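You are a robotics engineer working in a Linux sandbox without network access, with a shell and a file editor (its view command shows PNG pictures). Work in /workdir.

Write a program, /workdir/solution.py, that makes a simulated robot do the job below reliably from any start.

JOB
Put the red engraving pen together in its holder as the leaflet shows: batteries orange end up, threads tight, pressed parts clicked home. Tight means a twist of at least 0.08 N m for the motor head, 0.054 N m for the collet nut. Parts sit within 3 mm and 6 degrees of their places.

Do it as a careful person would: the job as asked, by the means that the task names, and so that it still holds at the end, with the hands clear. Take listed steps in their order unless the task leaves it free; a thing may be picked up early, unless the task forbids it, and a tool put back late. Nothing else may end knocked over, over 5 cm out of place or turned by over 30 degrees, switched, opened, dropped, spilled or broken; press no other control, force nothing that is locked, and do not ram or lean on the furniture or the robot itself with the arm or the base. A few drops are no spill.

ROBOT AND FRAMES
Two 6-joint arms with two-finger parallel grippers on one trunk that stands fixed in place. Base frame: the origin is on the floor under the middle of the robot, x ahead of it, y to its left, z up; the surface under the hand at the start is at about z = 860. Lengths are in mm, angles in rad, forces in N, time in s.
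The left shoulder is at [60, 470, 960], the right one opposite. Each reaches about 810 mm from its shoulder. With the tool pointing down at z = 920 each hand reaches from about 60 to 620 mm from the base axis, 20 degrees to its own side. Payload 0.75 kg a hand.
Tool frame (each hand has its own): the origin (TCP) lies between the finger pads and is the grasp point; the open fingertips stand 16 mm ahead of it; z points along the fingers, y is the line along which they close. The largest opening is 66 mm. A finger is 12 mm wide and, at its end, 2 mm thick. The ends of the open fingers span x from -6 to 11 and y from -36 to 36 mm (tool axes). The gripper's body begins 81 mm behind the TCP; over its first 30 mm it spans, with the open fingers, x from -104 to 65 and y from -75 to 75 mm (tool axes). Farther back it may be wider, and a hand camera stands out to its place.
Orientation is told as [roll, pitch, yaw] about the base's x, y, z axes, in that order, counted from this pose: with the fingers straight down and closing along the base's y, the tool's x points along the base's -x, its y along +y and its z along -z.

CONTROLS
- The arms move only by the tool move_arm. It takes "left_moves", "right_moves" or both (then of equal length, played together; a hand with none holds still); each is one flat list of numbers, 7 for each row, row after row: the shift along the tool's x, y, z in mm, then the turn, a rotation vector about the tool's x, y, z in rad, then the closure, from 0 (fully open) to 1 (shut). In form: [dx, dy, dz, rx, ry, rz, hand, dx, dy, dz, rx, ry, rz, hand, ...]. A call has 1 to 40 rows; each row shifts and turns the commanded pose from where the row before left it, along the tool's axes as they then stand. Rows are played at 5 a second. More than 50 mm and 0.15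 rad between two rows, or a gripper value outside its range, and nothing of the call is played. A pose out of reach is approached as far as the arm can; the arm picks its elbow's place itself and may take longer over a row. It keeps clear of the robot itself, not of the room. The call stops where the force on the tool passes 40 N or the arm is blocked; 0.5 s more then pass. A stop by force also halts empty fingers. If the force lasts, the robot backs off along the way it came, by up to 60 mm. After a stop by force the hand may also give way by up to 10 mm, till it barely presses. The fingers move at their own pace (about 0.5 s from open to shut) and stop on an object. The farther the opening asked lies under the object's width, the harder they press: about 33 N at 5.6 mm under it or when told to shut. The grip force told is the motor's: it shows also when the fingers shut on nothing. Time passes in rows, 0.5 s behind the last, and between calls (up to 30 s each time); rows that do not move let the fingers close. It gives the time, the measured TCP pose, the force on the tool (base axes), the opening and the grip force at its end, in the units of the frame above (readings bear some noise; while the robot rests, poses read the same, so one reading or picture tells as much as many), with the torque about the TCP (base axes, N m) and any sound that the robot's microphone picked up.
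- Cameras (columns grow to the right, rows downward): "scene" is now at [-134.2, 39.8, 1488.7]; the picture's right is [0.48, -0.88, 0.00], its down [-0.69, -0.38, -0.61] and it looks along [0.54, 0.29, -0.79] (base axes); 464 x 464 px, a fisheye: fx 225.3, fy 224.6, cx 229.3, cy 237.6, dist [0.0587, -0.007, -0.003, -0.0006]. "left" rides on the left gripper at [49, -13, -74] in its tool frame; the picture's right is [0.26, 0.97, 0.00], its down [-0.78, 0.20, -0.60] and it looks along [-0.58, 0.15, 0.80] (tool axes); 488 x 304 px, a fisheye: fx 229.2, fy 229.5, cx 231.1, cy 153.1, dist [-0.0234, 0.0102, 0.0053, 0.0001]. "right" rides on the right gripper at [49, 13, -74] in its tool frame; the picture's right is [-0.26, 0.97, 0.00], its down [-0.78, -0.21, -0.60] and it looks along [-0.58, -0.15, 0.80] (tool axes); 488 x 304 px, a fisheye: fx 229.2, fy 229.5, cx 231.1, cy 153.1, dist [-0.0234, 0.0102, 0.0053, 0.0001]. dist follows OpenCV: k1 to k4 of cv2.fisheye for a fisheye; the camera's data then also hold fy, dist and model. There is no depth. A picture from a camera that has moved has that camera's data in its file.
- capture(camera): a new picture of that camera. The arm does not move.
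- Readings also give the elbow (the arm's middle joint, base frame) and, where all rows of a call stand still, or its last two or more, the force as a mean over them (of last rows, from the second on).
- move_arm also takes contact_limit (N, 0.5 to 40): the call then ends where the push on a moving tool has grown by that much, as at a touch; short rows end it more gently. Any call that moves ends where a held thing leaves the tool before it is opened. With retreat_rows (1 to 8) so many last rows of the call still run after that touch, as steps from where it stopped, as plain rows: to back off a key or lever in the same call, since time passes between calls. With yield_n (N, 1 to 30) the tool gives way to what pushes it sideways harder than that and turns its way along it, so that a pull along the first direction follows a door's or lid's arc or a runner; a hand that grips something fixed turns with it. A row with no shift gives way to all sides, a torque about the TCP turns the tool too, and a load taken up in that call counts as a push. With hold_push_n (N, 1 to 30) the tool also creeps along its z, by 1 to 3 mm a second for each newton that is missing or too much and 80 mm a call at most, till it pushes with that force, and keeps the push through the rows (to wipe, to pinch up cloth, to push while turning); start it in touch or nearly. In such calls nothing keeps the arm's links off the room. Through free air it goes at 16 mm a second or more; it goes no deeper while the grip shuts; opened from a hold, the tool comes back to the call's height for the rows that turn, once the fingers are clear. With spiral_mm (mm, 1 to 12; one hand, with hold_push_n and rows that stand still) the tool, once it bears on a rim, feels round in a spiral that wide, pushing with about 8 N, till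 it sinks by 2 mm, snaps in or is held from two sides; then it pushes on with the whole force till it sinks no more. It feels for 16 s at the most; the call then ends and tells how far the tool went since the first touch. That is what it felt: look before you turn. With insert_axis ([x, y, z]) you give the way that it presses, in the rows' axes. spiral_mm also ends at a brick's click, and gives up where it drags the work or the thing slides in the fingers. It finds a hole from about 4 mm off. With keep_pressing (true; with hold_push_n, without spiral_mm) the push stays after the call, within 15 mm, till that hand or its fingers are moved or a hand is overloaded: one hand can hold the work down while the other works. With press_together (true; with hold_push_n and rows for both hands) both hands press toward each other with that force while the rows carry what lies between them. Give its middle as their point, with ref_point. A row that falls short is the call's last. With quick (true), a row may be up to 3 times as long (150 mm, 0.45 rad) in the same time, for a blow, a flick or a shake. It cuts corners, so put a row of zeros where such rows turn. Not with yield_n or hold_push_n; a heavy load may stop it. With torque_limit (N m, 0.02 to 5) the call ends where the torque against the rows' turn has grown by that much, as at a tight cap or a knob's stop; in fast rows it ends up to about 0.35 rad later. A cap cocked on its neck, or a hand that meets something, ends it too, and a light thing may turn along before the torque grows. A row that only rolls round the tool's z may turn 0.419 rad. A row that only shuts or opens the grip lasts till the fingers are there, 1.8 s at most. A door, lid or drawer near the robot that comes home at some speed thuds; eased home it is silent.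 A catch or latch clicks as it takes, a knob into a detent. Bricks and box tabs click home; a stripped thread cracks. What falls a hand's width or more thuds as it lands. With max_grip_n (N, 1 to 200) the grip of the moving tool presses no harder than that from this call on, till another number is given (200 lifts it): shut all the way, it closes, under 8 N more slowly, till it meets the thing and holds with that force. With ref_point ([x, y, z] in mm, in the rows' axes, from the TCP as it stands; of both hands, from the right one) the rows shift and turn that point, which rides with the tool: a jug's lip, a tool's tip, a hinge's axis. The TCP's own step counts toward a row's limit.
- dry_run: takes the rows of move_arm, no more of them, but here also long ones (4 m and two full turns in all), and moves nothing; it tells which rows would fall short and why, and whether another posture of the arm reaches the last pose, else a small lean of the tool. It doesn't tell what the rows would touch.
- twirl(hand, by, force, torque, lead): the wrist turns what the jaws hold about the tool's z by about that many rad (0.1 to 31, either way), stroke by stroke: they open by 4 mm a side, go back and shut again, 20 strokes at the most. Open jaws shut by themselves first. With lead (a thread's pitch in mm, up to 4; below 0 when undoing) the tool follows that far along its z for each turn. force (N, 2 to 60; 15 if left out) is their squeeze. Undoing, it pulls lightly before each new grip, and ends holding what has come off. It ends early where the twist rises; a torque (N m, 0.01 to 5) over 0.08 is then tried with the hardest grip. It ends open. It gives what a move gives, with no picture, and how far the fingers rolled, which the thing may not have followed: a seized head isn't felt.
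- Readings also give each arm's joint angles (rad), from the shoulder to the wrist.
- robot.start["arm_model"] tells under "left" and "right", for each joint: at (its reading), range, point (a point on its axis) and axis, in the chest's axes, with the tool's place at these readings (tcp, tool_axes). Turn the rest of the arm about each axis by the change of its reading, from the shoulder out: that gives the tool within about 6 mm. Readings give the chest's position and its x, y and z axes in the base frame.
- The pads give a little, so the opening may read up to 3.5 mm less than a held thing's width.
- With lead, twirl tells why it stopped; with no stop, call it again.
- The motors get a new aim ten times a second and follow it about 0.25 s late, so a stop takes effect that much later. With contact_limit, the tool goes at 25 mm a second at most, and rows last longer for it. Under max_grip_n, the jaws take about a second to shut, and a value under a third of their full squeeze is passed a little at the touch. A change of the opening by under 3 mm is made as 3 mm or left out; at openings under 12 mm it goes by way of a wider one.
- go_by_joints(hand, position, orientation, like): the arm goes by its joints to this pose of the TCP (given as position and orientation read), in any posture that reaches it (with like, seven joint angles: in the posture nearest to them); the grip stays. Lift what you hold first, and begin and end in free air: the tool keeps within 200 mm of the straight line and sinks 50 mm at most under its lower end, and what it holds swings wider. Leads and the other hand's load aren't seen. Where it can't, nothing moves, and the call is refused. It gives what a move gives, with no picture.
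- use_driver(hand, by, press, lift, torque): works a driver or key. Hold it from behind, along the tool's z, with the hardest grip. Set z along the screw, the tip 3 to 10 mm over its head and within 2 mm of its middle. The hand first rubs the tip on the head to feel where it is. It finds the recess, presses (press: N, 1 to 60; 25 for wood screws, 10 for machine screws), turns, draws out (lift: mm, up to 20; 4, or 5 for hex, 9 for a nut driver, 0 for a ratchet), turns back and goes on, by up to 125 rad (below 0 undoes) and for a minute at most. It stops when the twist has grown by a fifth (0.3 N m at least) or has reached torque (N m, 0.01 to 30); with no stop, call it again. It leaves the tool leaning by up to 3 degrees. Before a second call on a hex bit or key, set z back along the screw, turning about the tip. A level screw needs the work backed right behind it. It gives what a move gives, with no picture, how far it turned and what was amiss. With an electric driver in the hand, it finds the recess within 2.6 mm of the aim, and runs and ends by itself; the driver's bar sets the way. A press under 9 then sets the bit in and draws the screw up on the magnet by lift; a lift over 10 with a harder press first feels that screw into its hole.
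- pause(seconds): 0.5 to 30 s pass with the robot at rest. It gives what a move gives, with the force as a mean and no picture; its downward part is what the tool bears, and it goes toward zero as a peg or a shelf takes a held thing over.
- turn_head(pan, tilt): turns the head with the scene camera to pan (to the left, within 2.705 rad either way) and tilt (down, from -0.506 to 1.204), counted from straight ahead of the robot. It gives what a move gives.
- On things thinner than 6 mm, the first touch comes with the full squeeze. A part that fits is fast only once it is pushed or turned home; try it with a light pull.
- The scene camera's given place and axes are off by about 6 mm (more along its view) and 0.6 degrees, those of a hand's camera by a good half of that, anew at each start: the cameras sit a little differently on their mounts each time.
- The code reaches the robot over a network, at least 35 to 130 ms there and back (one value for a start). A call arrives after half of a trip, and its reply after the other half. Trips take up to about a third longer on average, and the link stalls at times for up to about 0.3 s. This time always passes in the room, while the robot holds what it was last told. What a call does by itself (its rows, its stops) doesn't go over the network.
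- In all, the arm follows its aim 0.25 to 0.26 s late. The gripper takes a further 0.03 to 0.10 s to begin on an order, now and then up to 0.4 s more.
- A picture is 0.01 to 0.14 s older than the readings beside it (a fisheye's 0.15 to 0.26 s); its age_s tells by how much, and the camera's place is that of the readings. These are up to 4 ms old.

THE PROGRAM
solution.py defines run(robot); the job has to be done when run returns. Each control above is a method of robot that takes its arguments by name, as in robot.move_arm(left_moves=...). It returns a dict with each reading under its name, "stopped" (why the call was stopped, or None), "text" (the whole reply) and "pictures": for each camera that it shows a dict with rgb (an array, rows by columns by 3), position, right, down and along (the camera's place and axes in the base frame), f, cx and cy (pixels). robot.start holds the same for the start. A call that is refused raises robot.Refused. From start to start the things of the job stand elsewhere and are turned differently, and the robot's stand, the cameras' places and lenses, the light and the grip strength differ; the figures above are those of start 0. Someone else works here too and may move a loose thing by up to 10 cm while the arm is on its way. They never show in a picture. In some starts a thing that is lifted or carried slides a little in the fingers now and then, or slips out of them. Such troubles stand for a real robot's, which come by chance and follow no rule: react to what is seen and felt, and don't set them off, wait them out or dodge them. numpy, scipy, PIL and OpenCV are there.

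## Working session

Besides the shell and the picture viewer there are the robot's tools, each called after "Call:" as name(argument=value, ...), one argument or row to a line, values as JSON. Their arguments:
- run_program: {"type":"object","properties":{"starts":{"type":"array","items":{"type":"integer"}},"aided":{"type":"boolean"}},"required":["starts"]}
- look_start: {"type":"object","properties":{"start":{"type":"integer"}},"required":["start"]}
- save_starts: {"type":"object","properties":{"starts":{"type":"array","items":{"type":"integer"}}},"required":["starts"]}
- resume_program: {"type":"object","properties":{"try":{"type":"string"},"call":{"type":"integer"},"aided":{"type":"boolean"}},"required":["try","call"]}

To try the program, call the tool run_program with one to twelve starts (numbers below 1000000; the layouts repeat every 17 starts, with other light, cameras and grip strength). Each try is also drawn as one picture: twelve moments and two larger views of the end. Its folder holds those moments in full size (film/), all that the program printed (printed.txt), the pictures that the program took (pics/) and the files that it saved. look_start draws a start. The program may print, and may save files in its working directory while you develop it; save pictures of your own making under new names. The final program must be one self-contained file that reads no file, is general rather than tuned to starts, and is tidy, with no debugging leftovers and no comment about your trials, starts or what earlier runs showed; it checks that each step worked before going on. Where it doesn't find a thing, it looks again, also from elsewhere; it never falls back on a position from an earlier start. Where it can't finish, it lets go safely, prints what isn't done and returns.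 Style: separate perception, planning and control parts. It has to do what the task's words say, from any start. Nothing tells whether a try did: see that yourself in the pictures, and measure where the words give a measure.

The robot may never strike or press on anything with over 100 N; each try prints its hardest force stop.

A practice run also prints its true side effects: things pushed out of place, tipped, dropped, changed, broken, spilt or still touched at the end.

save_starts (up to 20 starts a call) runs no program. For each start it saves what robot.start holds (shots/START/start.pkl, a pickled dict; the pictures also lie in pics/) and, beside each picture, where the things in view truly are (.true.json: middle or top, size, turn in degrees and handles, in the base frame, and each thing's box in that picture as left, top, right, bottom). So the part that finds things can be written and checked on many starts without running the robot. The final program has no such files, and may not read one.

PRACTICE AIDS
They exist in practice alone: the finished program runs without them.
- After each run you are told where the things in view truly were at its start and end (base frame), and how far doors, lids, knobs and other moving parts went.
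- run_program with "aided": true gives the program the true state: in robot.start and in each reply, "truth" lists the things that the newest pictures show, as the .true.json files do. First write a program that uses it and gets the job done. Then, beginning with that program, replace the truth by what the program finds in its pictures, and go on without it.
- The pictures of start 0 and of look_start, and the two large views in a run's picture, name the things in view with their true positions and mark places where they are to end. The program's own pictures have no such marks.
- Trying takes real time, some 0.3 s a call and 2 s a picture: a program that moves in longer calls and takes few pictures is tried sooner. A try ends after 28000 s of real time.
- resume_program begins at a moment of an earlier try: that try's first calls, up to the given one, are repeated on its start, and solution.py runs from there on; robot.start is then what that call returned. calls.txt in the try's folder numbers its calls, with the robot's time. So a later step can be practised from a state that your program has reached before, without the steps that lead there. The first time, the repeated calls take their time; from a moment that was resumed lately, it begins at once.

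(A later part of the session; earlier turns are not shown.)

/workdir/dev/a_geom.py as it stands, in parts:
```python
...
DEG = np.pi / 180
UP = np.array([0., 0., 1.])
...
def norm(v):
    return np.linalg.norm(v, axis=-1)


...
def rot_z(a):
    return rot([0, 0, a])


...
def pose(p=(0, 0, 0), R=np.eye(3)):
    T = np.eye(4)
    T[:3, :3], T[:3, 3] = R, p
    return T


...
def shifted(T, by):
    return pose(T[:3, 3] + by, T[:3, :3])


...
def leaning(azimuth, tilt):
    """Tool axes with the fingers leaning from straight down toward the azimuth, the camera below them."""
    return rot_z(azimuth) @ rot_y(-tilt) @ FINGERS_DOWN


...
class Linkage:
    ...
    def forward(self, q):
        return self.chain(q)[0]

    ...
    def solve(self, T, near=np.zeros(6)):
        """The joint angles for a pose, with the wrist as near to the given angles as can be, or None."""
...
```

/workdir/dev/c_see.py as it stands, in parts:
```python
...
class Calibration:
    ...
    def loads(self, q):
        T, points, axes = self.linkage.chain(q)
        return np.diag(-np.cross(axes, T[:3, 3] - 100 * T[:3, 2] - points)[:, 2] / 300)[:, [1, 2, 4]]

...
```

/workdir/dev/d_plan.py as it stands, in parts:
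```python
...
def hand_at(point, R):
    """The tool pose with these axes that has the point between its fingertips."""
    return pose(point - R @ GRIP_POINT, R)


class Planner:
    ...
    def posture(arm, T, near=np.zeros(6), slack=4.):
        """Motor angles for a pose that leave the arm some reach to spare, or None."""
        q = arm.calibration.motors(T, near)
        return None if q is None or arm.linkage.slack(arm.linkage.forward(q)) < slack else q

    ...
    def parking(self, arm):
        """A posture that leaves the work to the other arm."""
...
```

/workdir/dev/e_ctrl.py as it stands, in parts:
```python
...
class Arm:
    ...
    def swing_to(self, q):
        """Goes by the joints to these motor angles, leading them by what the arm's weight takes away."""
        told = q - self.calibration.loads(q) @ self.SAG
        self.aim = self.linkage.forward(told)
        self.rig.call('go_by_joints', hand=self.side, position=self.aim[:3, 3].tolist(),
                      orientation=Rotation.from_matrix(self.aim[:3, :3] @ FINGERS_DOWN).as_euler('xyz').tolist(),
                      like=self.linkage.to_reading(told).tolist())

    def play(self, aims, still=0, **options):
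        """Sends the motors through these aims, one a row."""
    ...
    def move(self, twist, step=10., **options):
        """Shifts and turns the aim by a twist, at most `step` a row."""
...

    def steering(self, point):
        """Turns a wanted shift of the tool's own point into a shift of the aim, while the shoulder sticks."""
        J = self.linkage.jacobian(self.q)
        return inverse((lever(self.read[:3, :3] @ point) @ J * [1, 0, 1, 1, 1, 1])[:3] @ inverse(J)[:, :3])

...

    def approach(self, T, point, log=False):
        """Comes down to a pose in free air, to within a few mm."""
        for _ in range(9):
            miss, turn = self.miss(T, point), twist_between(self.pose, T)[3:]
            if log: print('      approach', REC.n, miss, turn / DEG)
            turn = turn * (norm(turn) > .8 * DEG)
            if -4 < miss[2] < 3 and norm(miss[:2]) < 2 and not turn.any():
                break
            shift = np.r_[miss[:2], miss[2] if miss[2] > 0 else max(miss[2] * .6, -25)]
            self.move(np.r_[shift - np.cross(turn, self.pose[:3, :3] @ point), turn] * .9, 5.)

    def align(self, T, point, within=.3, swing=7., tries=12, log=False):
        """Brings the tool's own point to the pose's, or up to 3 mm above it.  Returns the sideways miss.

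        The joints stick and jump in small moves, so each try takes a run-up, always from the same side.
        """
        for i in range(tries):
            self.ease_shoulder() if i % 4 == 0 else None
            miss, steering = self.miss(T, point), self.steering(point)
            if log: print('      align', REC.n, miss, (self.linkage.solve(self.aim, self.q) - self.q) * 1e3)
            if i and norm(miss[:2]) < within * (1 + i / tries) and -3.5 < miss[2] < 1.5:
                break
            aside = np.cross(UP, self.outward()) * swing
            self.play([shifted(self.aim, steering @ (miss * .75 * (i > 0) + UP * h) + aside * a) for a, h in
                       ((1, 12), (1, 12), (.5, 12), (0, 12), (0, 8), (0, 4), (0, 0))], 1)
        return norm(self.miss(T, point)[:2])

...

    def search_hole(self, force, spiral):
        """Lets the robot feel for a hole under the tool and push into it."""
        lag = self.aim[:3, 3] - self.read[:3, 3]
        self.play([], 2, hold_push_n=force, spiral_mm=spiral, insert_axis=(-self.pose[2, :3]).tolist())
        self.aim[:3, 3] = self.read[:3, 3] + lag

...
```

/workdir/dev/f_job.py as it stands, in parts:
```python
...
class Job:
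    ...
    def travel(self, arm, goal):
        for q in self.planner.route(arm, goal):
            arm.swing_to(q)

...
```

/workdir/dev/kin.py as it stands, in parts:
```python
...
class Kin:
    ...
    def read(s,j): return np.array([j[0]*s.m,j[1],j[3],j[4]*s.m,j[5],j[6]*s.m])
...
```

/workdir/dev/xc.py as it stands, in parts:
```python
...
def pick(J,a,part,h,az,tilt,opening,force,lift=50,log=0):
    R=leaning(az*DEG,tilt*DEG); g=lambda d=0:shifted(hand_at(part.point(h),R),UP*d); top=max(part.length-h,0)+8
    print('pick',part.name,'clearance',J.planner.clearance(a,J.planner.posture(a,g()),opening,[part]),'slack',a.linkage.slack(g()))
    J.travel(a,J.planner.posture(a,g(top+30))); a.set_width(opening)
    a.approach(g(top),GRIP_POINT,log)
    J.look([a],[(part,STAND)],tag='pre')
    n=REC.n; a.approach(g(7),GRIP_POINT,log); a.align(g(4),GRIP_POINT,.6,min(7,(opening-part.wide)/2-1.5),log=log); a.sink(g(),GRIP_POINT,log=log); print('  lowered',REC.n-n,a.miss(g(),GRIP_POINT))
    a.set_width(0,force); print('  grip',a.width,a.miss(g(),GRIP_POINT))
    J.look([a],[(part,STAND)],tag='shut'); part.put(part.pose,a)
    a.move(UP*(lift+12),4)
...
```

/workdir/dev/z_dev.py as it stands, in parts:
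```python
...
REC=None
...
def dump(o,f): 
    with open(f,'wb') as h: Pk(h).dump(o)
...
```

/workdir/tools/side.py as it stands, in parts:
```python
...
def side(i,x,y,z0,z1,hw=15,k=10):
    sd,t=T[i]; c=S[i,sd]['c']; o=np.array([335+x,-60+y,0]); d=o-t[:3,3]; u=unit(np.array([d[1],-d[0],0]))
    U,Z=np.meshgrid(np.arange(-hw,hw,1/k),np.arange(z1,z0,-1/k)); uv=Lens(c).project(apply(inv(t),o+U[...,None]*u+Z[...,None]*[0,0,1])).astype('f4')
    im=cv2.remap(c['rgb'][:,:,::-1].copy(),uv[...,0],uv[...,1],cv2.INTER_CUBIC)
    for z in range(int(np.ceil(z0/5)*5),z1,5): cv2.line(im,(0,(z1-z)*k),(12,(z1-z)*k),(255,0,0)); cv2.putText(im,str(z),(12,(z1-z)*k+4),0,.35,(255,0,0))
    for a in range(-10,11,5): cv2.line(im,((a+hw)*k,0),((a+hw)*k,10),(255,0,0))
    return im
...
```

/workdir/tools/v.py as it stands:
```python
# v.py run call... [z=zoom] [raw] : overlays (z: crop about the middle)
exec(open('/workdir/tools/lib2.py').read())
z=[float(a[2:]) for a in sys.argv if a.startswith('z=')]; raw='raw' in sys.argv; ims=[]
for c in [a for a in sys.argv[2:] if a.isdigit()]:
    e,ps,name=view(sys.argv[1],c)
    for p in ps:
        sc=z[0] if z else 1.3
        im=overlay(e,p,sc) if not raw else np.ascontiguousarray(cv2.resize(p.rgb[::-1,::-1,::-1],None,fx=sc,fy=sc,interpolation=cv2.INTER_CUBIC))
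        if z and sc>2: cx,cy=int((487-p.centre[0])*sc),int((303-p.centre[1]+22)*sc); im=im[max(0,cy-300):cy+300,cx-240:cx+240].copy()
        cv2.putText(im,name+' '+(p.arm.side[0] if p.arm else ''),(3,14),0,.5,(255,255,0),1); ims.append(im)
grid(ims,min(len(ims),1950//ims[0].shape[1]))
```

```bash
cd /workdir
python - <<'E'
s=open('/workdir/dev/e_ctrl.py').read()
a=s.index("    def steering(")
b=s.index("    def approach(")
s=s[:a]+s[b:]
a=s.index("    def align(")
b=s.index("    def search_hole(")
s=s[:a]+'''    def align(self, T, point, within=.4, swing=7., tries=8, log=False):
        """Brings the tool's own point to the pose's, or a little above it.  Returns the sideways miss.

        The joints stick and jump in small moves, so each try takes a run-up, always from the same side.
        """
        for i in range(tries):
            miss, outward = self.miss(T, point), self.outward()
            if log: print('      align', REC.n, miss)
            if norm(miss[:2]) < within * (1 + i / tries) and -3 < miss[2] < 1.5:
                break
            shift = .7 * miss + UP * max(0, -miss @ outward)
            aside = np.cross(UP, outward) * swing
            self.play([shifted(self.aim, shift + aside * a + UP * h) for a, h in
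                       ((1, 28), (1, 28), (.5, 24), (0, 18), (0, 12), (0, 8), (0, 4), (0, 0))], 1)
        return norm(self.miss(T, point)[:2])

    def sink(self, T, point, pace=3., stall=5., log=False):
        """Lowers the tool's own point to the pose's, till it is there or bears on something.  Returns the height left."""
        lowest, idle = np.inf, 0.
        while True:
            miss, outward = self.miss(T, point), self.outward()
            if log: print('      sink', REC.n, miss, self.force)
            if -miss[2] < lowest - .7:
                lowest, idle = -miss[2], 0.
            if miss[2] > -.7 or idle >= stall:
                return -miss[2]
            down = np.clip(-miss[2] * .8, 1.5, pace)
            self.move(outward * np.clip(miss @ outward * .5, -.15 * down, .15 * down) * (not idle) - UP * down, 1.6)
            idle += down

'''+s[b:]
open('/workdir/dev/e_ctrl.py','w').write(s)
E
sed -i 's/a.align(g(4),GRIP_POINT,.6,/a.align(g(4),GRIP_POINT,.7,/' dev/xc.py; ./mk x8
```

```text
(no output)
```

Call:
resume_program(
  try="008_start13",
  call=19,
  aided=true,
)

```text
start 13: the program ran to its end; ended at 195 s after 129 calls; force stops 0; side effects: ek barrel is still touched; picture: runs/017_start13/film.png
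truly, at the start (base frame, mm): battery barrel middle [383.0, 34.0, 917.0], turned -90.0 degrees; battery middle [383.0, 89.0, 891.0], turned -90.0 degrees; battery middle [328.0, 89.0, 891.0], turned -90.0 degrees; rubber grip sleeve middle [456.0, -201.0, 872.0], turned 97.0 degrees; motor head middle [380.0, -152.0, 902.0], turned -90.0 degrees; nose ring middle [275.0, -5.0, 873.0], turned -90.0 degrees; yellow-banded burr middle [295.0, -152.0, 893.0], turned -90.0 degrees; collet nut middle [271.0, 52.0, 877.0], turned -90.0 degrees; clear guard cap middle [321.0, -233.0, 878.0], turned -53.0 degrees; pen parts board middle [335.0, -60.0, 872.0], turned -90.0 degrees; assembly holder middle [355.0, -60.0, 890.0], turned -90.0 degrees; engraving pen leaflet middle [322.0, -509.0, 993.0], turned -90.0 degrees; polishing cloth middle [335.0, 246.0, 861.0], its own corners [[236.0, 353.0, 861.0], [225.0, 159.0, 861.0], [422.0, 146.0, 862.0], [433.0, 340.0, 862.0]], 100% lying open; heart stencil middle [530.0, -235.0, 860.0], turned -94.0 degrees; star stencil middle [535.0, -370.0, 860.0], turned -87.0 degrees; leaf stencil middle [530.0, 35.0, 860.0], turned -92.0 degrees
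truly, at the end (base frame, mm): battery barrel middle [352.0, -61.0, 987.0], turned -93.0 degrees; rubber grip sleeve middle [456.0, -201.0, 872.0], turned 97.0 degrees; motor head middle [380.0, -152.0, 902.0], turned -90.0 degrees; nose ring middle [275.0, -5.0, 873.0], turned -90.0 degrees; yellow-banded burr middle [295.0, -152.0, 893.0], turned -90.0 degrees; collet nut middle [271.0, 52.0, 877.0], turned -90.0 degrees; clear guard cap middle [321.0, -234.0, 878.0], turned -53.0 degrees; assembly holder middle [355.0, -61.0, 890.0], turned -90.0 degrees; pen parts board middle [335.0, -60.0, 872.0], turned -90.0 degrees; diamond stencil middle [535.0, -100.0, 860.0], turned -88.0 degrees; leaf stencil middle [530.0, 35.0, 860.0], turned -92.0 degrees; heart stencil middle [530.0, -235.0, 860.0], turned -94.0 degrees; top left drawer unit drawer middle [453.0, 35.0, 744.0], slid to 0.0 (shut 0.0, open 475.0); polishing cloth middle [335.0, 246.0, 861.0], its own corners [[236.0, 353.0, 861.0], [225.0, 159.0, 861.0], [422.0, 146.0, 862.0], [433.0, 340.0, 862.0]], 100% lying open; air plant middle [691.0, -101.0, 1011.0], turned -90.0 degrees; silver polish tin lid middle [505.0, 250.0, 879.0], turned -90.0 degrees
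truly, parts that move: top left drawer unit drawer slides from 0 (shut) to 475 (open) mm: 0 at the start, 0 to 0 on the way, 0 at the end
```

```bash
cd /workdir && ./pr 17 150 | grep -v approach
```

```text
pick barrel clearance 46.724100460289826 slack 153.49840823449017
 look 26 pre l [ 0.01 -0.2 2.39 -0.78 0.02 0.08] 0.57
 barrel [383.24 33.76 869.02] axis [ 0. -0.07] yaw -0.1 moved [ 0.09 -0.04 0.02 0.07 0. -0.07] sd [0.32 0.45 0.1 0.25 0.2 0.77] 0.59/67
 align 29 [-0.75 -1.25 -5.97]
 align 30 [ 0.62 0.81 -1.28]
 align 31 [-0.4 0.21 -1.07]
 sink 31 [-0.4 0.21 -5.07] [0.4 0. 2.9]
 sink 32 [-0.34 0.05 -1.91] [0.7 0.3 2.3]
 sink 33 [-0.23 -0.2 -0.56] [ 0.5 -0.6 3.6]
 lowered 7 [-0.23 -0.2 -0.56]
 grip 21.0 [-0.58 0.16 0.57]
 look 36 shut l [-0.12 0.15 -0.17 -0.22 -0.14 0.08] 0.54
 barrel [383.18 34.11 869.03] axis [ 0.21 -0.03] yaw 1.1 moved [-0.06 0.35 0.01 -0.03 0.2 1.12] sd [0.25 0.41 0.09 0.26 0.14 1.02] 0.51/73
 look 43 hover l [ 0.21 -0.52 1.27 0.17 -0.01 -0.48] 0.49 r [-0.3 1.13 0.57 0.46 -0.35 0.1 ] 0.60
 barrel [354.53 -60.38 946.57] axis [-1.08 1.09] yaw -0.8 moved [ 1.1 -1.09 1.41 -1.06 -0.76 -0.45] sd [0.14 0.23 0.09 0.23 0.11 0.42] 0.49/80 0.46/70
== checkpoint held call 43 t=54 real 33
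 look 49 hover l [-0.21 0.27 0.42 0.03 -0.05 0.21] 0.53 r [0.04 0.03 0.01 0.02 0.02 0.01] 0.61
 barrel [355.92 -60.89 921.47] axis [-0.91 0.86] yaw 0.9 moved [ 0.38 -0.54 0.43 -0.58 -0.44 0.43] sd [0.13 0.22 0.09 0.23 0.1 0.42] 0.52/80 0.43/70
 TRUE battery barrel [355.0, -61.0, 969.0] yaw -90.0 tilt 2 [921.0, 1017.0]
 align 49 [-0.92 0.89 -7.47]
 align 50 [-0.23 -0.33 -3.91]
 align 51 [ 1.03 0.22 -1.3 ]
 align 52 [-1.32 0.23 -1.6 ]
 align 53 [ 0.87 -0.54 1.68]
 align 54 [-0.48 0.51 -1.79]
 align 55 [ 0. -0.07 0.14]
 sink 55 [ 0. -0.07 -8.86] [ 1.6 -1.5 2.4]
 sink 56 [-0.07 0.03 -7.16] [ 1.3 -1.4 1.9]
 sink 57 [-0.54 0.12 -5.14] [ 0.7 -1. 2. ]
 sink 58 [-0.88 1.09 -4.87] [ 1.4 -1. 5.5]
 sink 59 [-1.34 2.02 -5.02] [ 1.8 -0.3 7.3]
 [60 move_arm] the left tool went since the first touch: [0.3, 0.1, -4.0]
(0, 0) t 16.799999999999997 [357.13 -62.06 906.01] [-1.19 1.83] [ 3.8 -2.8 7.5] 21.0
 look 63 in l [-0.19 0.28 -0.76 -0.14 0. 0. ] 0.47 r [ 0.05 0.4 0.07 0.01 -0.02 0.01] 0.54
 barrel [356.07 -63.03 906.41] axis [-0.22 1.96] yaw 5.5 moved [-1.37 -0.2 -0.69 -0.15 1.08 0.73] sd [0.18 0.33 0.1 0.27 0.12 0.68] 0.34/79 0.16/60
 TRUE battery barrel [356.0, -63.0, 958.0] yaw -86.0 tilt 8 [909.0, 1007.0]
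 TRUE assembly holder [355.0, -60.0, 890.0] yaw -90.0 tilt 0 [869.0, 911.0]
up [354.43 -57.3 905.01] [-0.9 2. -0.7]
up [348.26 -58.37 910.31] [-1.6 0.2 -3.8]
up [348.36 -58.9 918.76] [ 0.1 -0.3 -3.8]
up [348.52 -58.92 926.98] [ 0.1 -0.4 -5. ]
 look 70 hover l [-0.67 0.52 0.5 0.13 -0.13 0.13] 0.48 r [-0. -0.02 -0.07 -0.01 -0.01 -0.01] 0.54
 barrel [348.53 -59.88 928.98] axis [ 1.15 -0.04] yaw 4.9 moved [-0.14 0.14 0.52 -0.2 -0.33 0.59] sd [0.19 0.33 0.09 0.28 0.13 0.73] 0.36/80 0.16/69
 look 77 hover l [ 0.09 0.24 1.04 0.09 -0.08 0.16] 0.51 r [ 0.08 -0. 0.07 0. 0. 0.01] 0.53
 barrel [357.06 -59.69 920.92] axis [-0.24 -0.01] yaw 0.3 moved [ 0.19 0.3 1.13 0.32 -0.04 0.21] sd [0.15 0.24 0.1 0.26 0.13 0.45] 0.36/79 0.13/69
 TRUE battery barrel [357.0, -62.0, 971.0] yaw -92.0 tilt 7 [923.0, 1020.0]
 align 77 [-1.06 -0.31 -6.92]
 align 78 [-1.49 -2.03 -1.62]
 align 79 [ 0.27 -0.02 -1.84]
 sink 79 [ 0.27 -0.02 -10.84] [ 2. -1.5 2.3]
 sink 80 [ 0.14 0.46 -9.74] [ 0.6 -1. 2.8]
 sink 81 [ 0.66 -0.37 -5.69] [ 1.3 -0.8 1.5]
 sink 82 [ 0.33 0.06 -4.07] [ 0.4 -0.1 2.5]
 sink 83 [ 0.27 0.7 -1.87] [ 0.5 -0.2 3.6]
 sink 84 [ 0.03 1.41 -1.79] [ 3.1 -2. 7.2]
 sink 85 [-0.13 1.84 -1.81] [ 1. -0.7 8.3]
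 sink 86 [-0.16 2.09 -1.82] [1.2 0. 7.9]
 sink 87 [-0.47 2.8 -1.74] [ 1.6 -0.2 7.9]
 look 90 in l [-0.15 0.23 0.12 -0.03 0. 0.05] 0.50 r [-0.12 0.11 0.02 0.01 0.01 0. ] 0.54
 barrel [355.86 -64.34 907.81] axis [0.16 0.89] yaw 1.2 moved [-0.71 -0.3 0.3 0.19 0.56 0.45] sd [0.18 0.33 0.1 0.3 0.12 0.7 ] 0.38/80 0.17/63
 TRUE battery barrel [356.0, -66.0, 958.0] yaw -91.0 tilt 8 [909.0, 1007.0]
 TRUE assembly holder [355.0, -60.0, 890.0] yaw -90.0 tilt 0 [869.0, 911.0]
up [354.83 -60.42 907.05] [-2.3 3.8 0.2]
up [353.03 -58.02 910.66] [-2.3 3.5 -3.9]
up [352.73 -58.4 918.1 ] [-2. 1.6 -3.8]
up [352.42 -58.5 926.04] [ 0.8 -0.1 -3.5]
 look 97 hover l [-0.01 0.46 0.43 0.07 0.13 0.07] 0.49 r [-0.02 -0.2 -0.12 -0.01 0. -0.02] 0.54
 barrel [352.51 -59.5 927.93] axis [ 1.12 -1.12] yaw 1.1 moved [ 0.25 0.09 0.4 -0.17 -0.24 0.29] sd [0.18 0.34 0.1 0.32 0.13 0.73] 0.38/80 0.18/71
 look 102 hover l [-0.04 0.02 0.44 -0.05 -0.09 0.05] 0.50 r [ 0.1 -0.01 -0.06 0. 0.01 0. ] 0.53
 barrel [353.85 -62.17 922.57] axis [-0.14 0.14] yaw 0.2 moved [ 0.04 -0.21 0.56 -0.23 -0.03 0.18] sd [0.16 0.24 0.09 0.27 0.14 0.45] 0.36/80 0.16/71
 TRUE battery barrel [354.0, -64.0, 973.0] yaw -93.0 tilt 7 [924.0, 1021.0]
 align 102 [ 1.15 1.17 -8.57]
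 align 103 [-2.12 -2.05 -6.94]
 align 104 [-1.12 0.21 -5.61]
 align 105 [-1.32 -0.39 -3.38]
 align 106 [-0.15 -0. -1.78]
 sink 106 [ -0.15 -0. -10.78] [ 2.8 -4.1 0.7]
 sink 107 [-0.22 -0.15 -8.97] [ 2.2 -3.7 1.9]
 sink 108 [-0.24 -0.34 -6.74] [ 0.9 -0.9 1.6]
 sink 109 [-0.06 -0.6 -4.52] [ 1.7 -2. 2.1]
 sink 110 [-0.36 -0.01 -3.65] [ 1.8 -1.6 2.5]
 sink 111 [-0.19 0.61 -2.9 ] [ 1.4 -0.1 4.4]
 sink 112 [-0.58 1.4 -2.82] [ 2.7 -1.1 7.8]
 sink 113 [-0.9 2.17 -2.76] [1.2 0.8 8.5]
 sink 114 [-1.5 3.43 -3.12] [ 2.6 -1.7 9.5]
 [115 move_arm] the left tool went since the first touch: [-0.4, -1.0, -3.2]
(0, -1) t 16.80000000000001 [356.74 -65.53 905.09] [-1.17 2.4 ] [ 5.1 -5.2 8.5] 21.3
 look 118 in l [ 0.56 -0.73 -1.55 -0.06 0. -0.24] 0.51 r [-0.21 0.2 0.06 0.01 -0. 0.02] 0.55
 barrel [356.46 -67.11 904.33] axis [-0.74 3.01] yaw 4.4 moved [-0.1 -1.2 -1.29 -0.68 0.42 -0.37] sd [0.17 0.35 0.1 0.32 0.12 0.68] 0.37/79 0.21/59
 TRUE battery barrel [356.0, -65.0, 958.0] yaw -89.0 tilt 8 [909.0, 1007.0]
 TRUE assembly holder [355.0, -61.0, 890.0] yaw -90.0 tilt 0 [869.0, 911.0]
up [355.18 -58.81 902.58] [-3.8 4.4 -0.7]
up [354.83 -58.44 908.76] [-2.6 3.4 -4. ]
up [354.29 -57.92 914.54] [ 0.2 0.5 -4.7]
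up [354.17 -58.15 923.07] [ 0.7 -2. -4.3]
 look 125 hover l [-0.53 0.48 0.33 -0.06 -0.03 0.12] 0.48 r [ 0.07 0.03 -0.04 -0.01 -0.01 -0.02] 0.53
 barrel [353.78 -58.94 924.54] axis [0.29 0.55] yaw 3.5 moved [-0.21 0.22 0.24 -0.26 -0.25 0.45] sd [0.18 0.34 0.11 0.32 0.13 0.73] 0.33/81 0.14/69
 look 133 hover l [ 0.01 0.01 0.11 -0.14 0.05 0.01] 0.48 r [-0.03 0.03 -0.03 -0.01 -0.02 -0.01] 0.53
 barrel [352.86 -59.95 918.56] axis [0.13 0.33] yaw 0.2 moved [-0.09 -0.29 0. -0.22 0.15 0.12] sd [0.15 0.23 0.1 0.26 0.12 0.45] 0.32/82 0.12/70
 TRUE battery barrel [353.0, -62.0, 973.0] yaw -93.0 tilt 8 [924.0, 1022.0]
 align 133 [ 1.14 0.95 -4.56]
 align 134 [ 0.19 -0.28 -2.76]
 sink 134 [ 0.19 -0.28 -11.76] [ 0.9 -1.3 1.7]
 sink 135 [ 0.21 -1.03 -8.31] [ 1.9 -1. 2.9]
 sink 136 [ 0.05 -0.8 -6.69] [ 0.7 -0.9 2.8]
 sink 137 [-0.31 -0.42 -3.74] [0.4 0.2 2.6]
 sink 138 [-0.77 -0.09 -0.3 ] [ 0.9 -0.6 3.2]
 look 141 in l [ 0.36 0.01 0.09 0.07 0.08 -0.02] 0.51 r [-0.01 0.02 -0.02 -0.01 -0. -0.01] 0.53
 barrel [354.5 -59.69 905.87] axis [0.33 0.25] yaw 0.4 moved [0.02 0.04 0.2 0.1 0.32 0.11] sd [0.18 0.33 0.1 0.32 0.13 0.73] 0.37/79 0.13/61
 TRUE battery barrel [355.0, -61.0, 960.0] yaw -93.0 tilt 8 [911.0, 1009.0]
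 TRUE assembly holder [355.0, -61.0, 890.0] yaw -90.0 tilt 0 [869.0, 911.0]
up [352.29 -56.99 906.8 ] [-3.6 4.3 -2. ]
up [351.82 -57.14 913.93] [-1.8 2.8 -4.5]
up [351.03 -57.21 921.57] [-1.2 1.1 -4.2]
up [351.05 -57.88 931.84] [-0.2 0.8 -4.4]
 look 148 hover l [-0.47 0.36 -0.56 -0.12 -0.09 -0.05] 0.45 r [-0.03 0. -0.02 -0. -0.01 -0.01] 0.53
 barrel [350.93 -58.9 932.48] axis [ 1.46 -0.99] yaw 0.4 moved [-0.23 0.27 -0.57 0.02 -0.18 0.16] sd [0.19 0.34 0.1 0.32 0.15 0.77] 0.32/81 0.17/69
calls 148 real 267
 
```

```bash
cd /workdir && python tools/v.py 17 36 49 z=3
```

```text
(no output)
```

View /workdir/tmp/a.png

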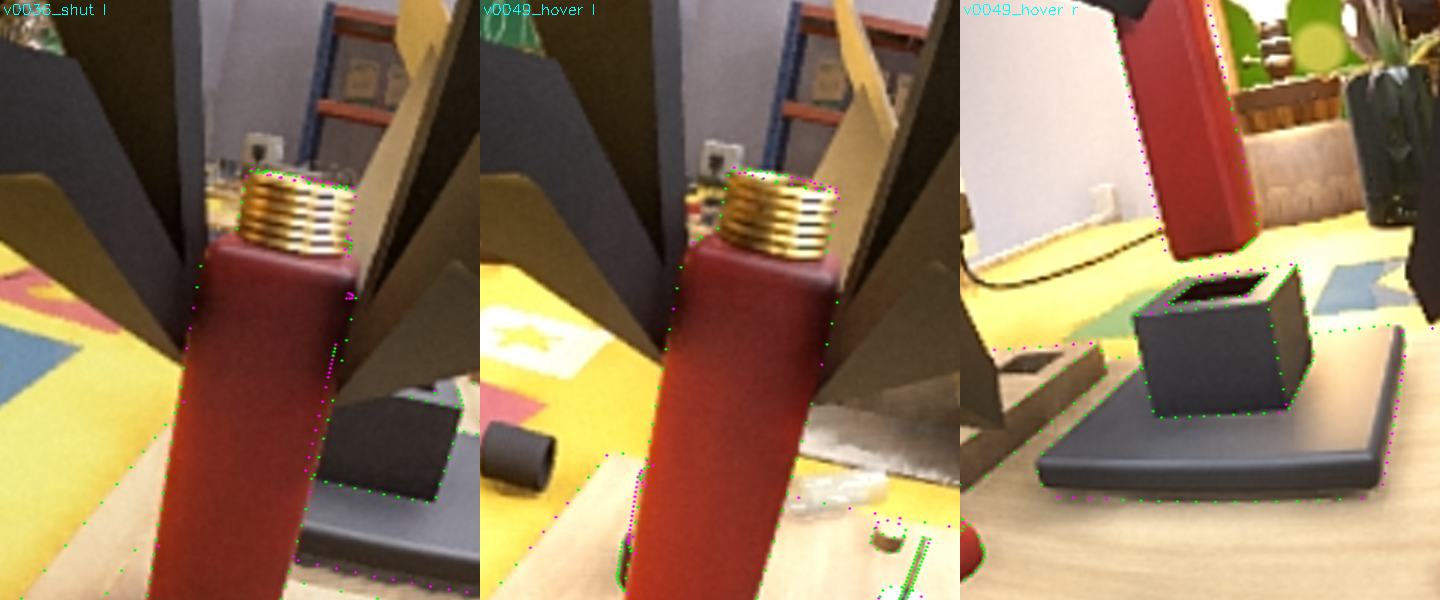

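```bash
cd /workdir
cat > dev/x10.py <<'E'
def main(robot):
    J=Job(robot); L,R=J.arms; P=J.planner; out=[]
    for a in (L,R): a.swing_to(P.posture(a,shifted(a.pose,UP*50)))
    J.board.place=pose((385,0,860))
    for a,o in ((L,R),(R,L)):
        J.travel(o,P.parking(o)); m=a.linkage.mirror; K=a.linkage
        for r,z,az,tilt in ((350,1030,0,10),(450,1000,0,30),(450,1050,30,45),(560,1000,0,30),(560,1050,-30,45),(640,1000,0,45),(680,1030,0,60),(480,1050,0,80)):
            w=m*65*DEG; q=P.posture(a,hand_at(K.shoulder*[1,1,0]+rot_z(w)@[r,0,z],leaning(w+az*DEG,tilt*DEG)))
            if q is None: continue
            a.swing_to(q); c=K.solve(a.aim,q); e=[]
            for sg in (np.array([1,1,-1,1,1,1]),np.array([-1,-1,1,-1,-1,-1])):
                a.play([K.forward(c-sg*.05*f) for f in (.5,1,1,1,.8,.6,.4,.2,0)],2); e.append((c-a.q)*1e3)
            out.append((a.side,q,e)); print(a.side[0],r,tilt,'load',np.diag(a.calibration.loads(q)[[1,2,4]]),'mid',(e[0]+e[1])/2,'half',np.abs(e[0]-e[1])/2)
    pickle.dump(out,open('out.pkl','wb'))
E
./mk x10
```

```text
(no output)
```

Call:
run_program(
  starts=[12,14],
)

```text
start 12: the program ran to its end; ended at 121 s after 52 calls; force stops 0; side effects: none; picture: runs/018_start12/film.png
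truly, at the start (base frame, mm): battery barrel middle [433.0, 184.0, 917.0], turned -90.0 degrees; battery middle [433.0, 239.0, 891.0], turned -90.0 degrees; battery middle [378.0, 239.0, 891.0], turned -90.0 degrees; rubber grip sleeve middle [459.0, -76.0, 883.0], turned 148.0 degrees; motor head middle [430.0, -2.0, 902.0], turned -90.0 degrees; nose ring middle [325.0, 145.0, 873.0], turned -90.0 degrees; yellow-banded burr middle [345.0, -2.0, 893.0], turned -90.0 degrees; collet nut middle [321.0, 202.0, 877.0], turned -90.0 degrees; clear guard cap middle [306.0, -81.0, 878.0], turned 45.0 degrees; pen parts board middle [385.0, 90.0, 872.0], turned -90.0 degrees; assembly holder middle [405.0, 90.0, 890.0], turned -90.0 degrees; engraving pen leaflet middle [364.0, -347.0, 993.0], turned -90.0 degrees; polishing cloth middle [385.0, 396.0, 861.0], its own corners [[286.0, 503.0, 861.0], [275.0, 309.0, 861.0], [472.0, 296.0, 862.0], [483.0, 490.0, 862.0]], 100% lying open; leaf stencil middle [580.0, 185.0, 860.0], turned -92.0 degrees; heart stencil middle [580.0, -85.0, 860.0], turned -94.0 degrees; silver polish tin lid middle [555.0, 400.0, 879.0], turned -90.0 degrees
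truly, at the end (base frame, mm): battery barrel middle [433.0, 184.0, 917.0], turned -90.0 degrees; battery middle [433.0, 239.0, 891.0], turned -90.0 degrees; battery middle [378.0, 239.0, 891.0], turned -90.0 degrees; rubber grip sleeve middle [459.0, -76.0, 883.0], turned 148.0 degrees; motor head middle [430.0, -2.0, 902.0], turned -90.0 degrees; nose ring middle [325.0, 145.0, 873.0], turned -90.0 degrees; yellow-banded burr middle [345.0, -2.0, 893.0], turned -90.0 degrees; collet nut middle [321.0, 202.0, 877.0], turned -90.0 degrees; clear guard cap middle [306.0, -81.0, 878.0], turned 45.0 degrees; assembly holder middle [405.0, 90.0, 890.0], turned -90.0 degrees; pen parts board middle [385.0, 90.0, 872.0], turned -90.0 degrees; polishing cloth middle [385.0, 396.0, 861.0], its own corners [[286.0, 503.0, 861.0], [275.0, 309.0, 861.0], [472.0, 296.0, 862.0], [483.0, 490.0, 862.0]], 100% lying open; engraving pen leaflet middle [363.0, -349.0, 993.0], turned -90.0 degrees; heart stencil middle [580.0, -85.0, 860.0], turned -94.0 degrees; diamond stencil middle [585.0, 50.0, 860.0], turned -88.0 degrees; silver polish tin lid middle [555.0, 400.0, 879.0], turned -90.0 degrees
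truly, parts that move: top left drawer unit drawer slides from 0 (shut) to 475 (open) mm: 0 at the start, 0 to 0 on the way, 0 at the end

start 14: the program ran to its end; ended at 120 s after 52 calls; force stops 0; side effects: none; picture: runs/018_start14/film.png
truly, at the start (base frame, mm): battery barrel middle [433.0, 134.0, 917.0], turned -90.0 degrees; battery middle [433.0, 189.0, 891.0], turned -90.0 degrees; battery middle [378.0, 189.0, 891.0], turned -90.0 degrees; rubber grip sleeve middle [316.0, -91.0, 883.0], turned 90.0 degrees; motor head middle [430.0, -52.0, 902.0], turned -90.0 degrees; nose ring middle [325.0, 95.0, 873.0], turned -90.0 degrees; collet nut middle [321.0, 152.0, 877.0], turned -90.0 degrees; clear guard cap middle [302.0, -131.0, 879.0], turned -97.0 degrees; pen parts board middle [385.0, 40.0, 872.0], turned -90.0 degrees; assembly holder middle [405.0, 40.0, 890.0], turned -90.0 degrees; polishing cloth middle [385.0, 346.0, 861.0], its own corners [[286.0, 453.0, 861.0], [275.0, 259.0, 861.0], [472.0, 246.0, 862.0], [483.0, 440.0, 862.0]], 100% lying open; engraving pen leaflet middle [388.0, -384.0, 993.0], turned -90.0 degrees; leaf stencil middle [580.0, 135.0, 860.0], turned -92.0 degrees; heart stencil middle [580.0, -135.0, 860.0], turned -94.0 degrees; diamond stencil middle [585.0, 0.0, 860.0], turned -88.0 degrees; top left drawer unit drawer middle [503.0, 135.0, 744.0], slid to 0.0 (shut 0.0, open 475.0)
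truly, at the end (base frame, mm): battery barrel middle [433.0, 134.0, 917.0], turned -90.0 degrees; battery middle [433.0, 189.0, 891.0], turned -90.0 degrees; battery middle [378.0, 189.0, 891.0], turned -90.0 degrees; rubber grip sleeve middle [316.0, -91.0, 883.0], turned 90.0 degrees; motor head middle [430.0, -52.0, 902.0], turned -90.0 degrees; nose ring middle [325.0, 95.0, 873.0], turned -90.0 degrees; yellow-banded burr middle [345.0, -52.0, 893.0], turned -90.0 degrees; collet nut middle [321.0, 152.0, 877.0], turned -90.0 degrees; clear guard cap middle [302.0, -131.0, 879.0], turned -97.0 degrees; assembly holder middle [405.0, 40.0, 890.0], turned -90.0 degrees; pen parts board middle [385.0, 40.0, 872.0], turned -90.0 degrees; polishing cloth middle [385.0, 346.0, 861.0], its own corners [[286.0, 453.0, 861.0], [275.0, 259.0, 861.0], [472.0, 246.0, 862.0], [483.0, 440.0, 862.0]], 100% lying open; engraving pen leaflet middle [388.0, -384.0, 993.0], turned -90.0 degrees; diamond stencil middle [585.0, 0.0, 860.0], turned -88.0 degrees; heart stencil middle [580.0, -135.0, 860.0], turned -94.0 degrees; silver polish tin lid middle [555.0, 350.0, 879.0], turned -90.0 degrees
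truly, parts that move: top left drawer unit drawer slides from 0 (shut) to 475 (open) mm: 0 at the start, 0 to 0 on the way, 0 at the end
```

```bash
cd /workdir && ls runs | tail -3; ./pr 18 190; ./pr 19 190
```

```text
017_start13
018_start12
018_start14
l 350 10 load [1.11 1.05 0.06] mid [ 0.04 -11.69 -8.27 1.5 -1.64 -2.5 ] half [ 3.5 10.5 8. 3.5 1.5 4.5]
l 450 30 load [1.32 1.13 0.17] mid [ 0.04 -15.3 -7.24 -0. -3.54 1.5 ] half [ 1.5 10.5 5. 3. 2. 1.5]
l 450 45 load [1.27 1.15 0.11] mid [ 0.95 -15.18 -5.41 7.75 -5.41 -4.53] half [ 1. 11.5 6. 6. 2.5 1. ]
l 560 30 load [1.69 1.16 0.17] mid [ 0.04 -20.45 -7.11 0.5 -2.35 -2.5 ] half [ 3.5 15. 9. 2.5 4.5 2.5]
l 560 45 load [1.64 1.18 0.14] mid [ -1.84 -20.22 -8.3 -3.42 -4.27 -1.89] half [ 2.5 14. 9.5 4.5 7. 5.5]
l 640 45 load [1.87 1.22 0.23] mid [ -0.96 -20.54 -10.27 0.5 -2.51 -3.5 ] half [ 2.5 16.5 7. 2.5 1.5 3.5]
l 680 60 load [1.95 1.27 0.29] mid [ 0.04 -22. -13.11 -2. -0.69 2.5 ] half [ 1.5 16.5 6.5 5. 1. 11.5]
l 480 80 load [1.23 1.14 0.33] mid [ 0.04 -12.75 -10.88 0. -0.19 -3. ] half [ 1.5 10.5 8. 16. 1. 13. ]
r 350 10 load [1.11 1.05 0.06] mid [-0.04 -9.69 -6.27 -0. -5.64 1. ] half [ 3.5 10.5 10. 2. 4.5 4. ]
r 450 30 load [1.32 1.13 0.17] mid [ -0.04 -14.3 -6.24 -3.5 -3.54 4.5 ] half [3.5 9.5 6. 1.5 2. 4.5]
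r 450 45 load [1.27 1.15 0.11] mid [ -2.62 -13.18 -11.41 2.25 2.59 2.47] half [ 2.5 10.5 7. 3.5 1.5 3. ]
r 560 30 load [1.69 1.16 0.17] mid [ -0.54 -20.95 -6.61 3.5 -5.85 -2.5 ] half [ 1. 15.5 9.5 3.5 6. 0.5]
r 560 45 load [1.64 1.18 0.14] mid [ 1.59 -19.22 -4.8 -7.42 -6.27 5.11] half [ 1. 15. 11. 5.5 5. 1.5]
r 640 45 load [1.87 1.22 0.23] mid [ 0.96 -20.54 -11.77 -2. -3.01 2.5 ] half [ 0.5 16.5 11.5 7. 7. 0.5]
r 680 60 load [1.95 1.27 0.29] mid [ 1.96 -22. -8.11 -10.5 -7.69 7. ] half [ 1.5 16.5 9.5 1.5 4. 5. ]
r 480 80 load [1.23 1.14 0.33] mid [ -2.54 -11.75 -7.88 -4.5 -5.19 4.5 ] half [3. 9.5 7. 2.5 3. 2.5]
calls 52 real 93
 
l 350 10 load [1.11 1.05 0.06] mid [ 2.54 -13.19 -7.27 -0.5 -1.64 4. ] half [1. 7. 7. 2.5 3.5 1. ]
l 450 30 load [1.32 1.13 0.17] mid [ 2.54 -15.8 -6.24 -2. -2.54 3.5 ] half [ 4. 13. 13. 0. 10. 5.5]
l 450 45 load [1.27 1.15 0.11] mid [ -0.55 -10.18 -13.41 3.75 1.59 -1.03] half [4.5 9.5 9. 2. 0.5 7.5]
l 560 30 load [1.69 1.16 0.17] mid [ 0.54 -21.45 -6.11 1.5 -6.35 -1.5 ] half [ 1. 14. 6. 1.5 2.5 3.5]
l 560 45 load [1.64 1.18 0.14] mid [ -0.84 -19.22 -4.8 -8.42 -3.77 -0.39] half [ 1.5 11. 6. 4.5 2.5 0. ]
l 640 45 load [1.87 1.22 0.23] mid [ -0.96 -23.04 -7.27 -0. -3.51 -0. ] half [ 2.5 16. 7. 3. 0.5 9. ]
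l 680 60 load [1.95 1.27 0.29] mid [ -0.96 -22.5 -6.61 4.5 -7.69 -4. ] half [ 4.5 14. 6. 4.5 6. 13. ]
l 480 80 load [1.23 1.14 0.33] mid [ 1.54 -10.25 -9.88 3.5 -6.69 -2. ] half [ 2. 8. 7. 15.5 2.5 14. ]
r 350 10 load [1.11 1.05 0.06] mid [ 0.46 -10.69 -9.77 -0. -1.14 2. ] half [ 0. 11.5 11.5 3. 6. 0. ]
r 450 30 load [1.32 1.13 0.17] mid [ -0.04 -13.8 -9.24 -1. -3.04 -0. ] half [ 1.5 12. 9. 6. 3.5 3. ]
r 450 45 load [1.27 1.15 0.11] mid [ 1.88 -11.68 -9.41 3.75 -4.41 1.97] half [ 0. 13. 7. 5. 3.5 3.5]
r 560 30 load [1.69 1.16 0.17] mid [ -0.04 -20.45 -7.61 0.5 -2.85 -0.5 ] half [ 3.5 13. 3.5 2.5 1. 2.5]
r 560 45 load [1.64 1.18 0.14] mid [ 2.59 -20.22 -5.3 -8.42 -4.77 8.61] half [ 2. 16. 9.5 6.5 1.5 0. ]
r 640 45 load [1.87 1.22 0.23] mid [ -0.54 -24.04 -6.27 3.5 -5.01 -2.5 ] half [ 1. 15. 6. 8.5 1. 4.5]
r 680 60 load [1.95 1.27 0.29] mid [ -0.54 -23.5 -7.61 8. -5.19 -7.5 ] half [ 1. 15. 6. 1. 1.5 2.5]
r 480 80 load [1.23 1.14 0.33] mid [ -0.54 -10.25 -7.88 -3.5 -6.69 -1. ] half [ 1. 8. 7. 10.5 4.5 11. ]
calls 52 real 91
 cat: '/workdir/runs/019_*/printed.txt': No such file or directory
```

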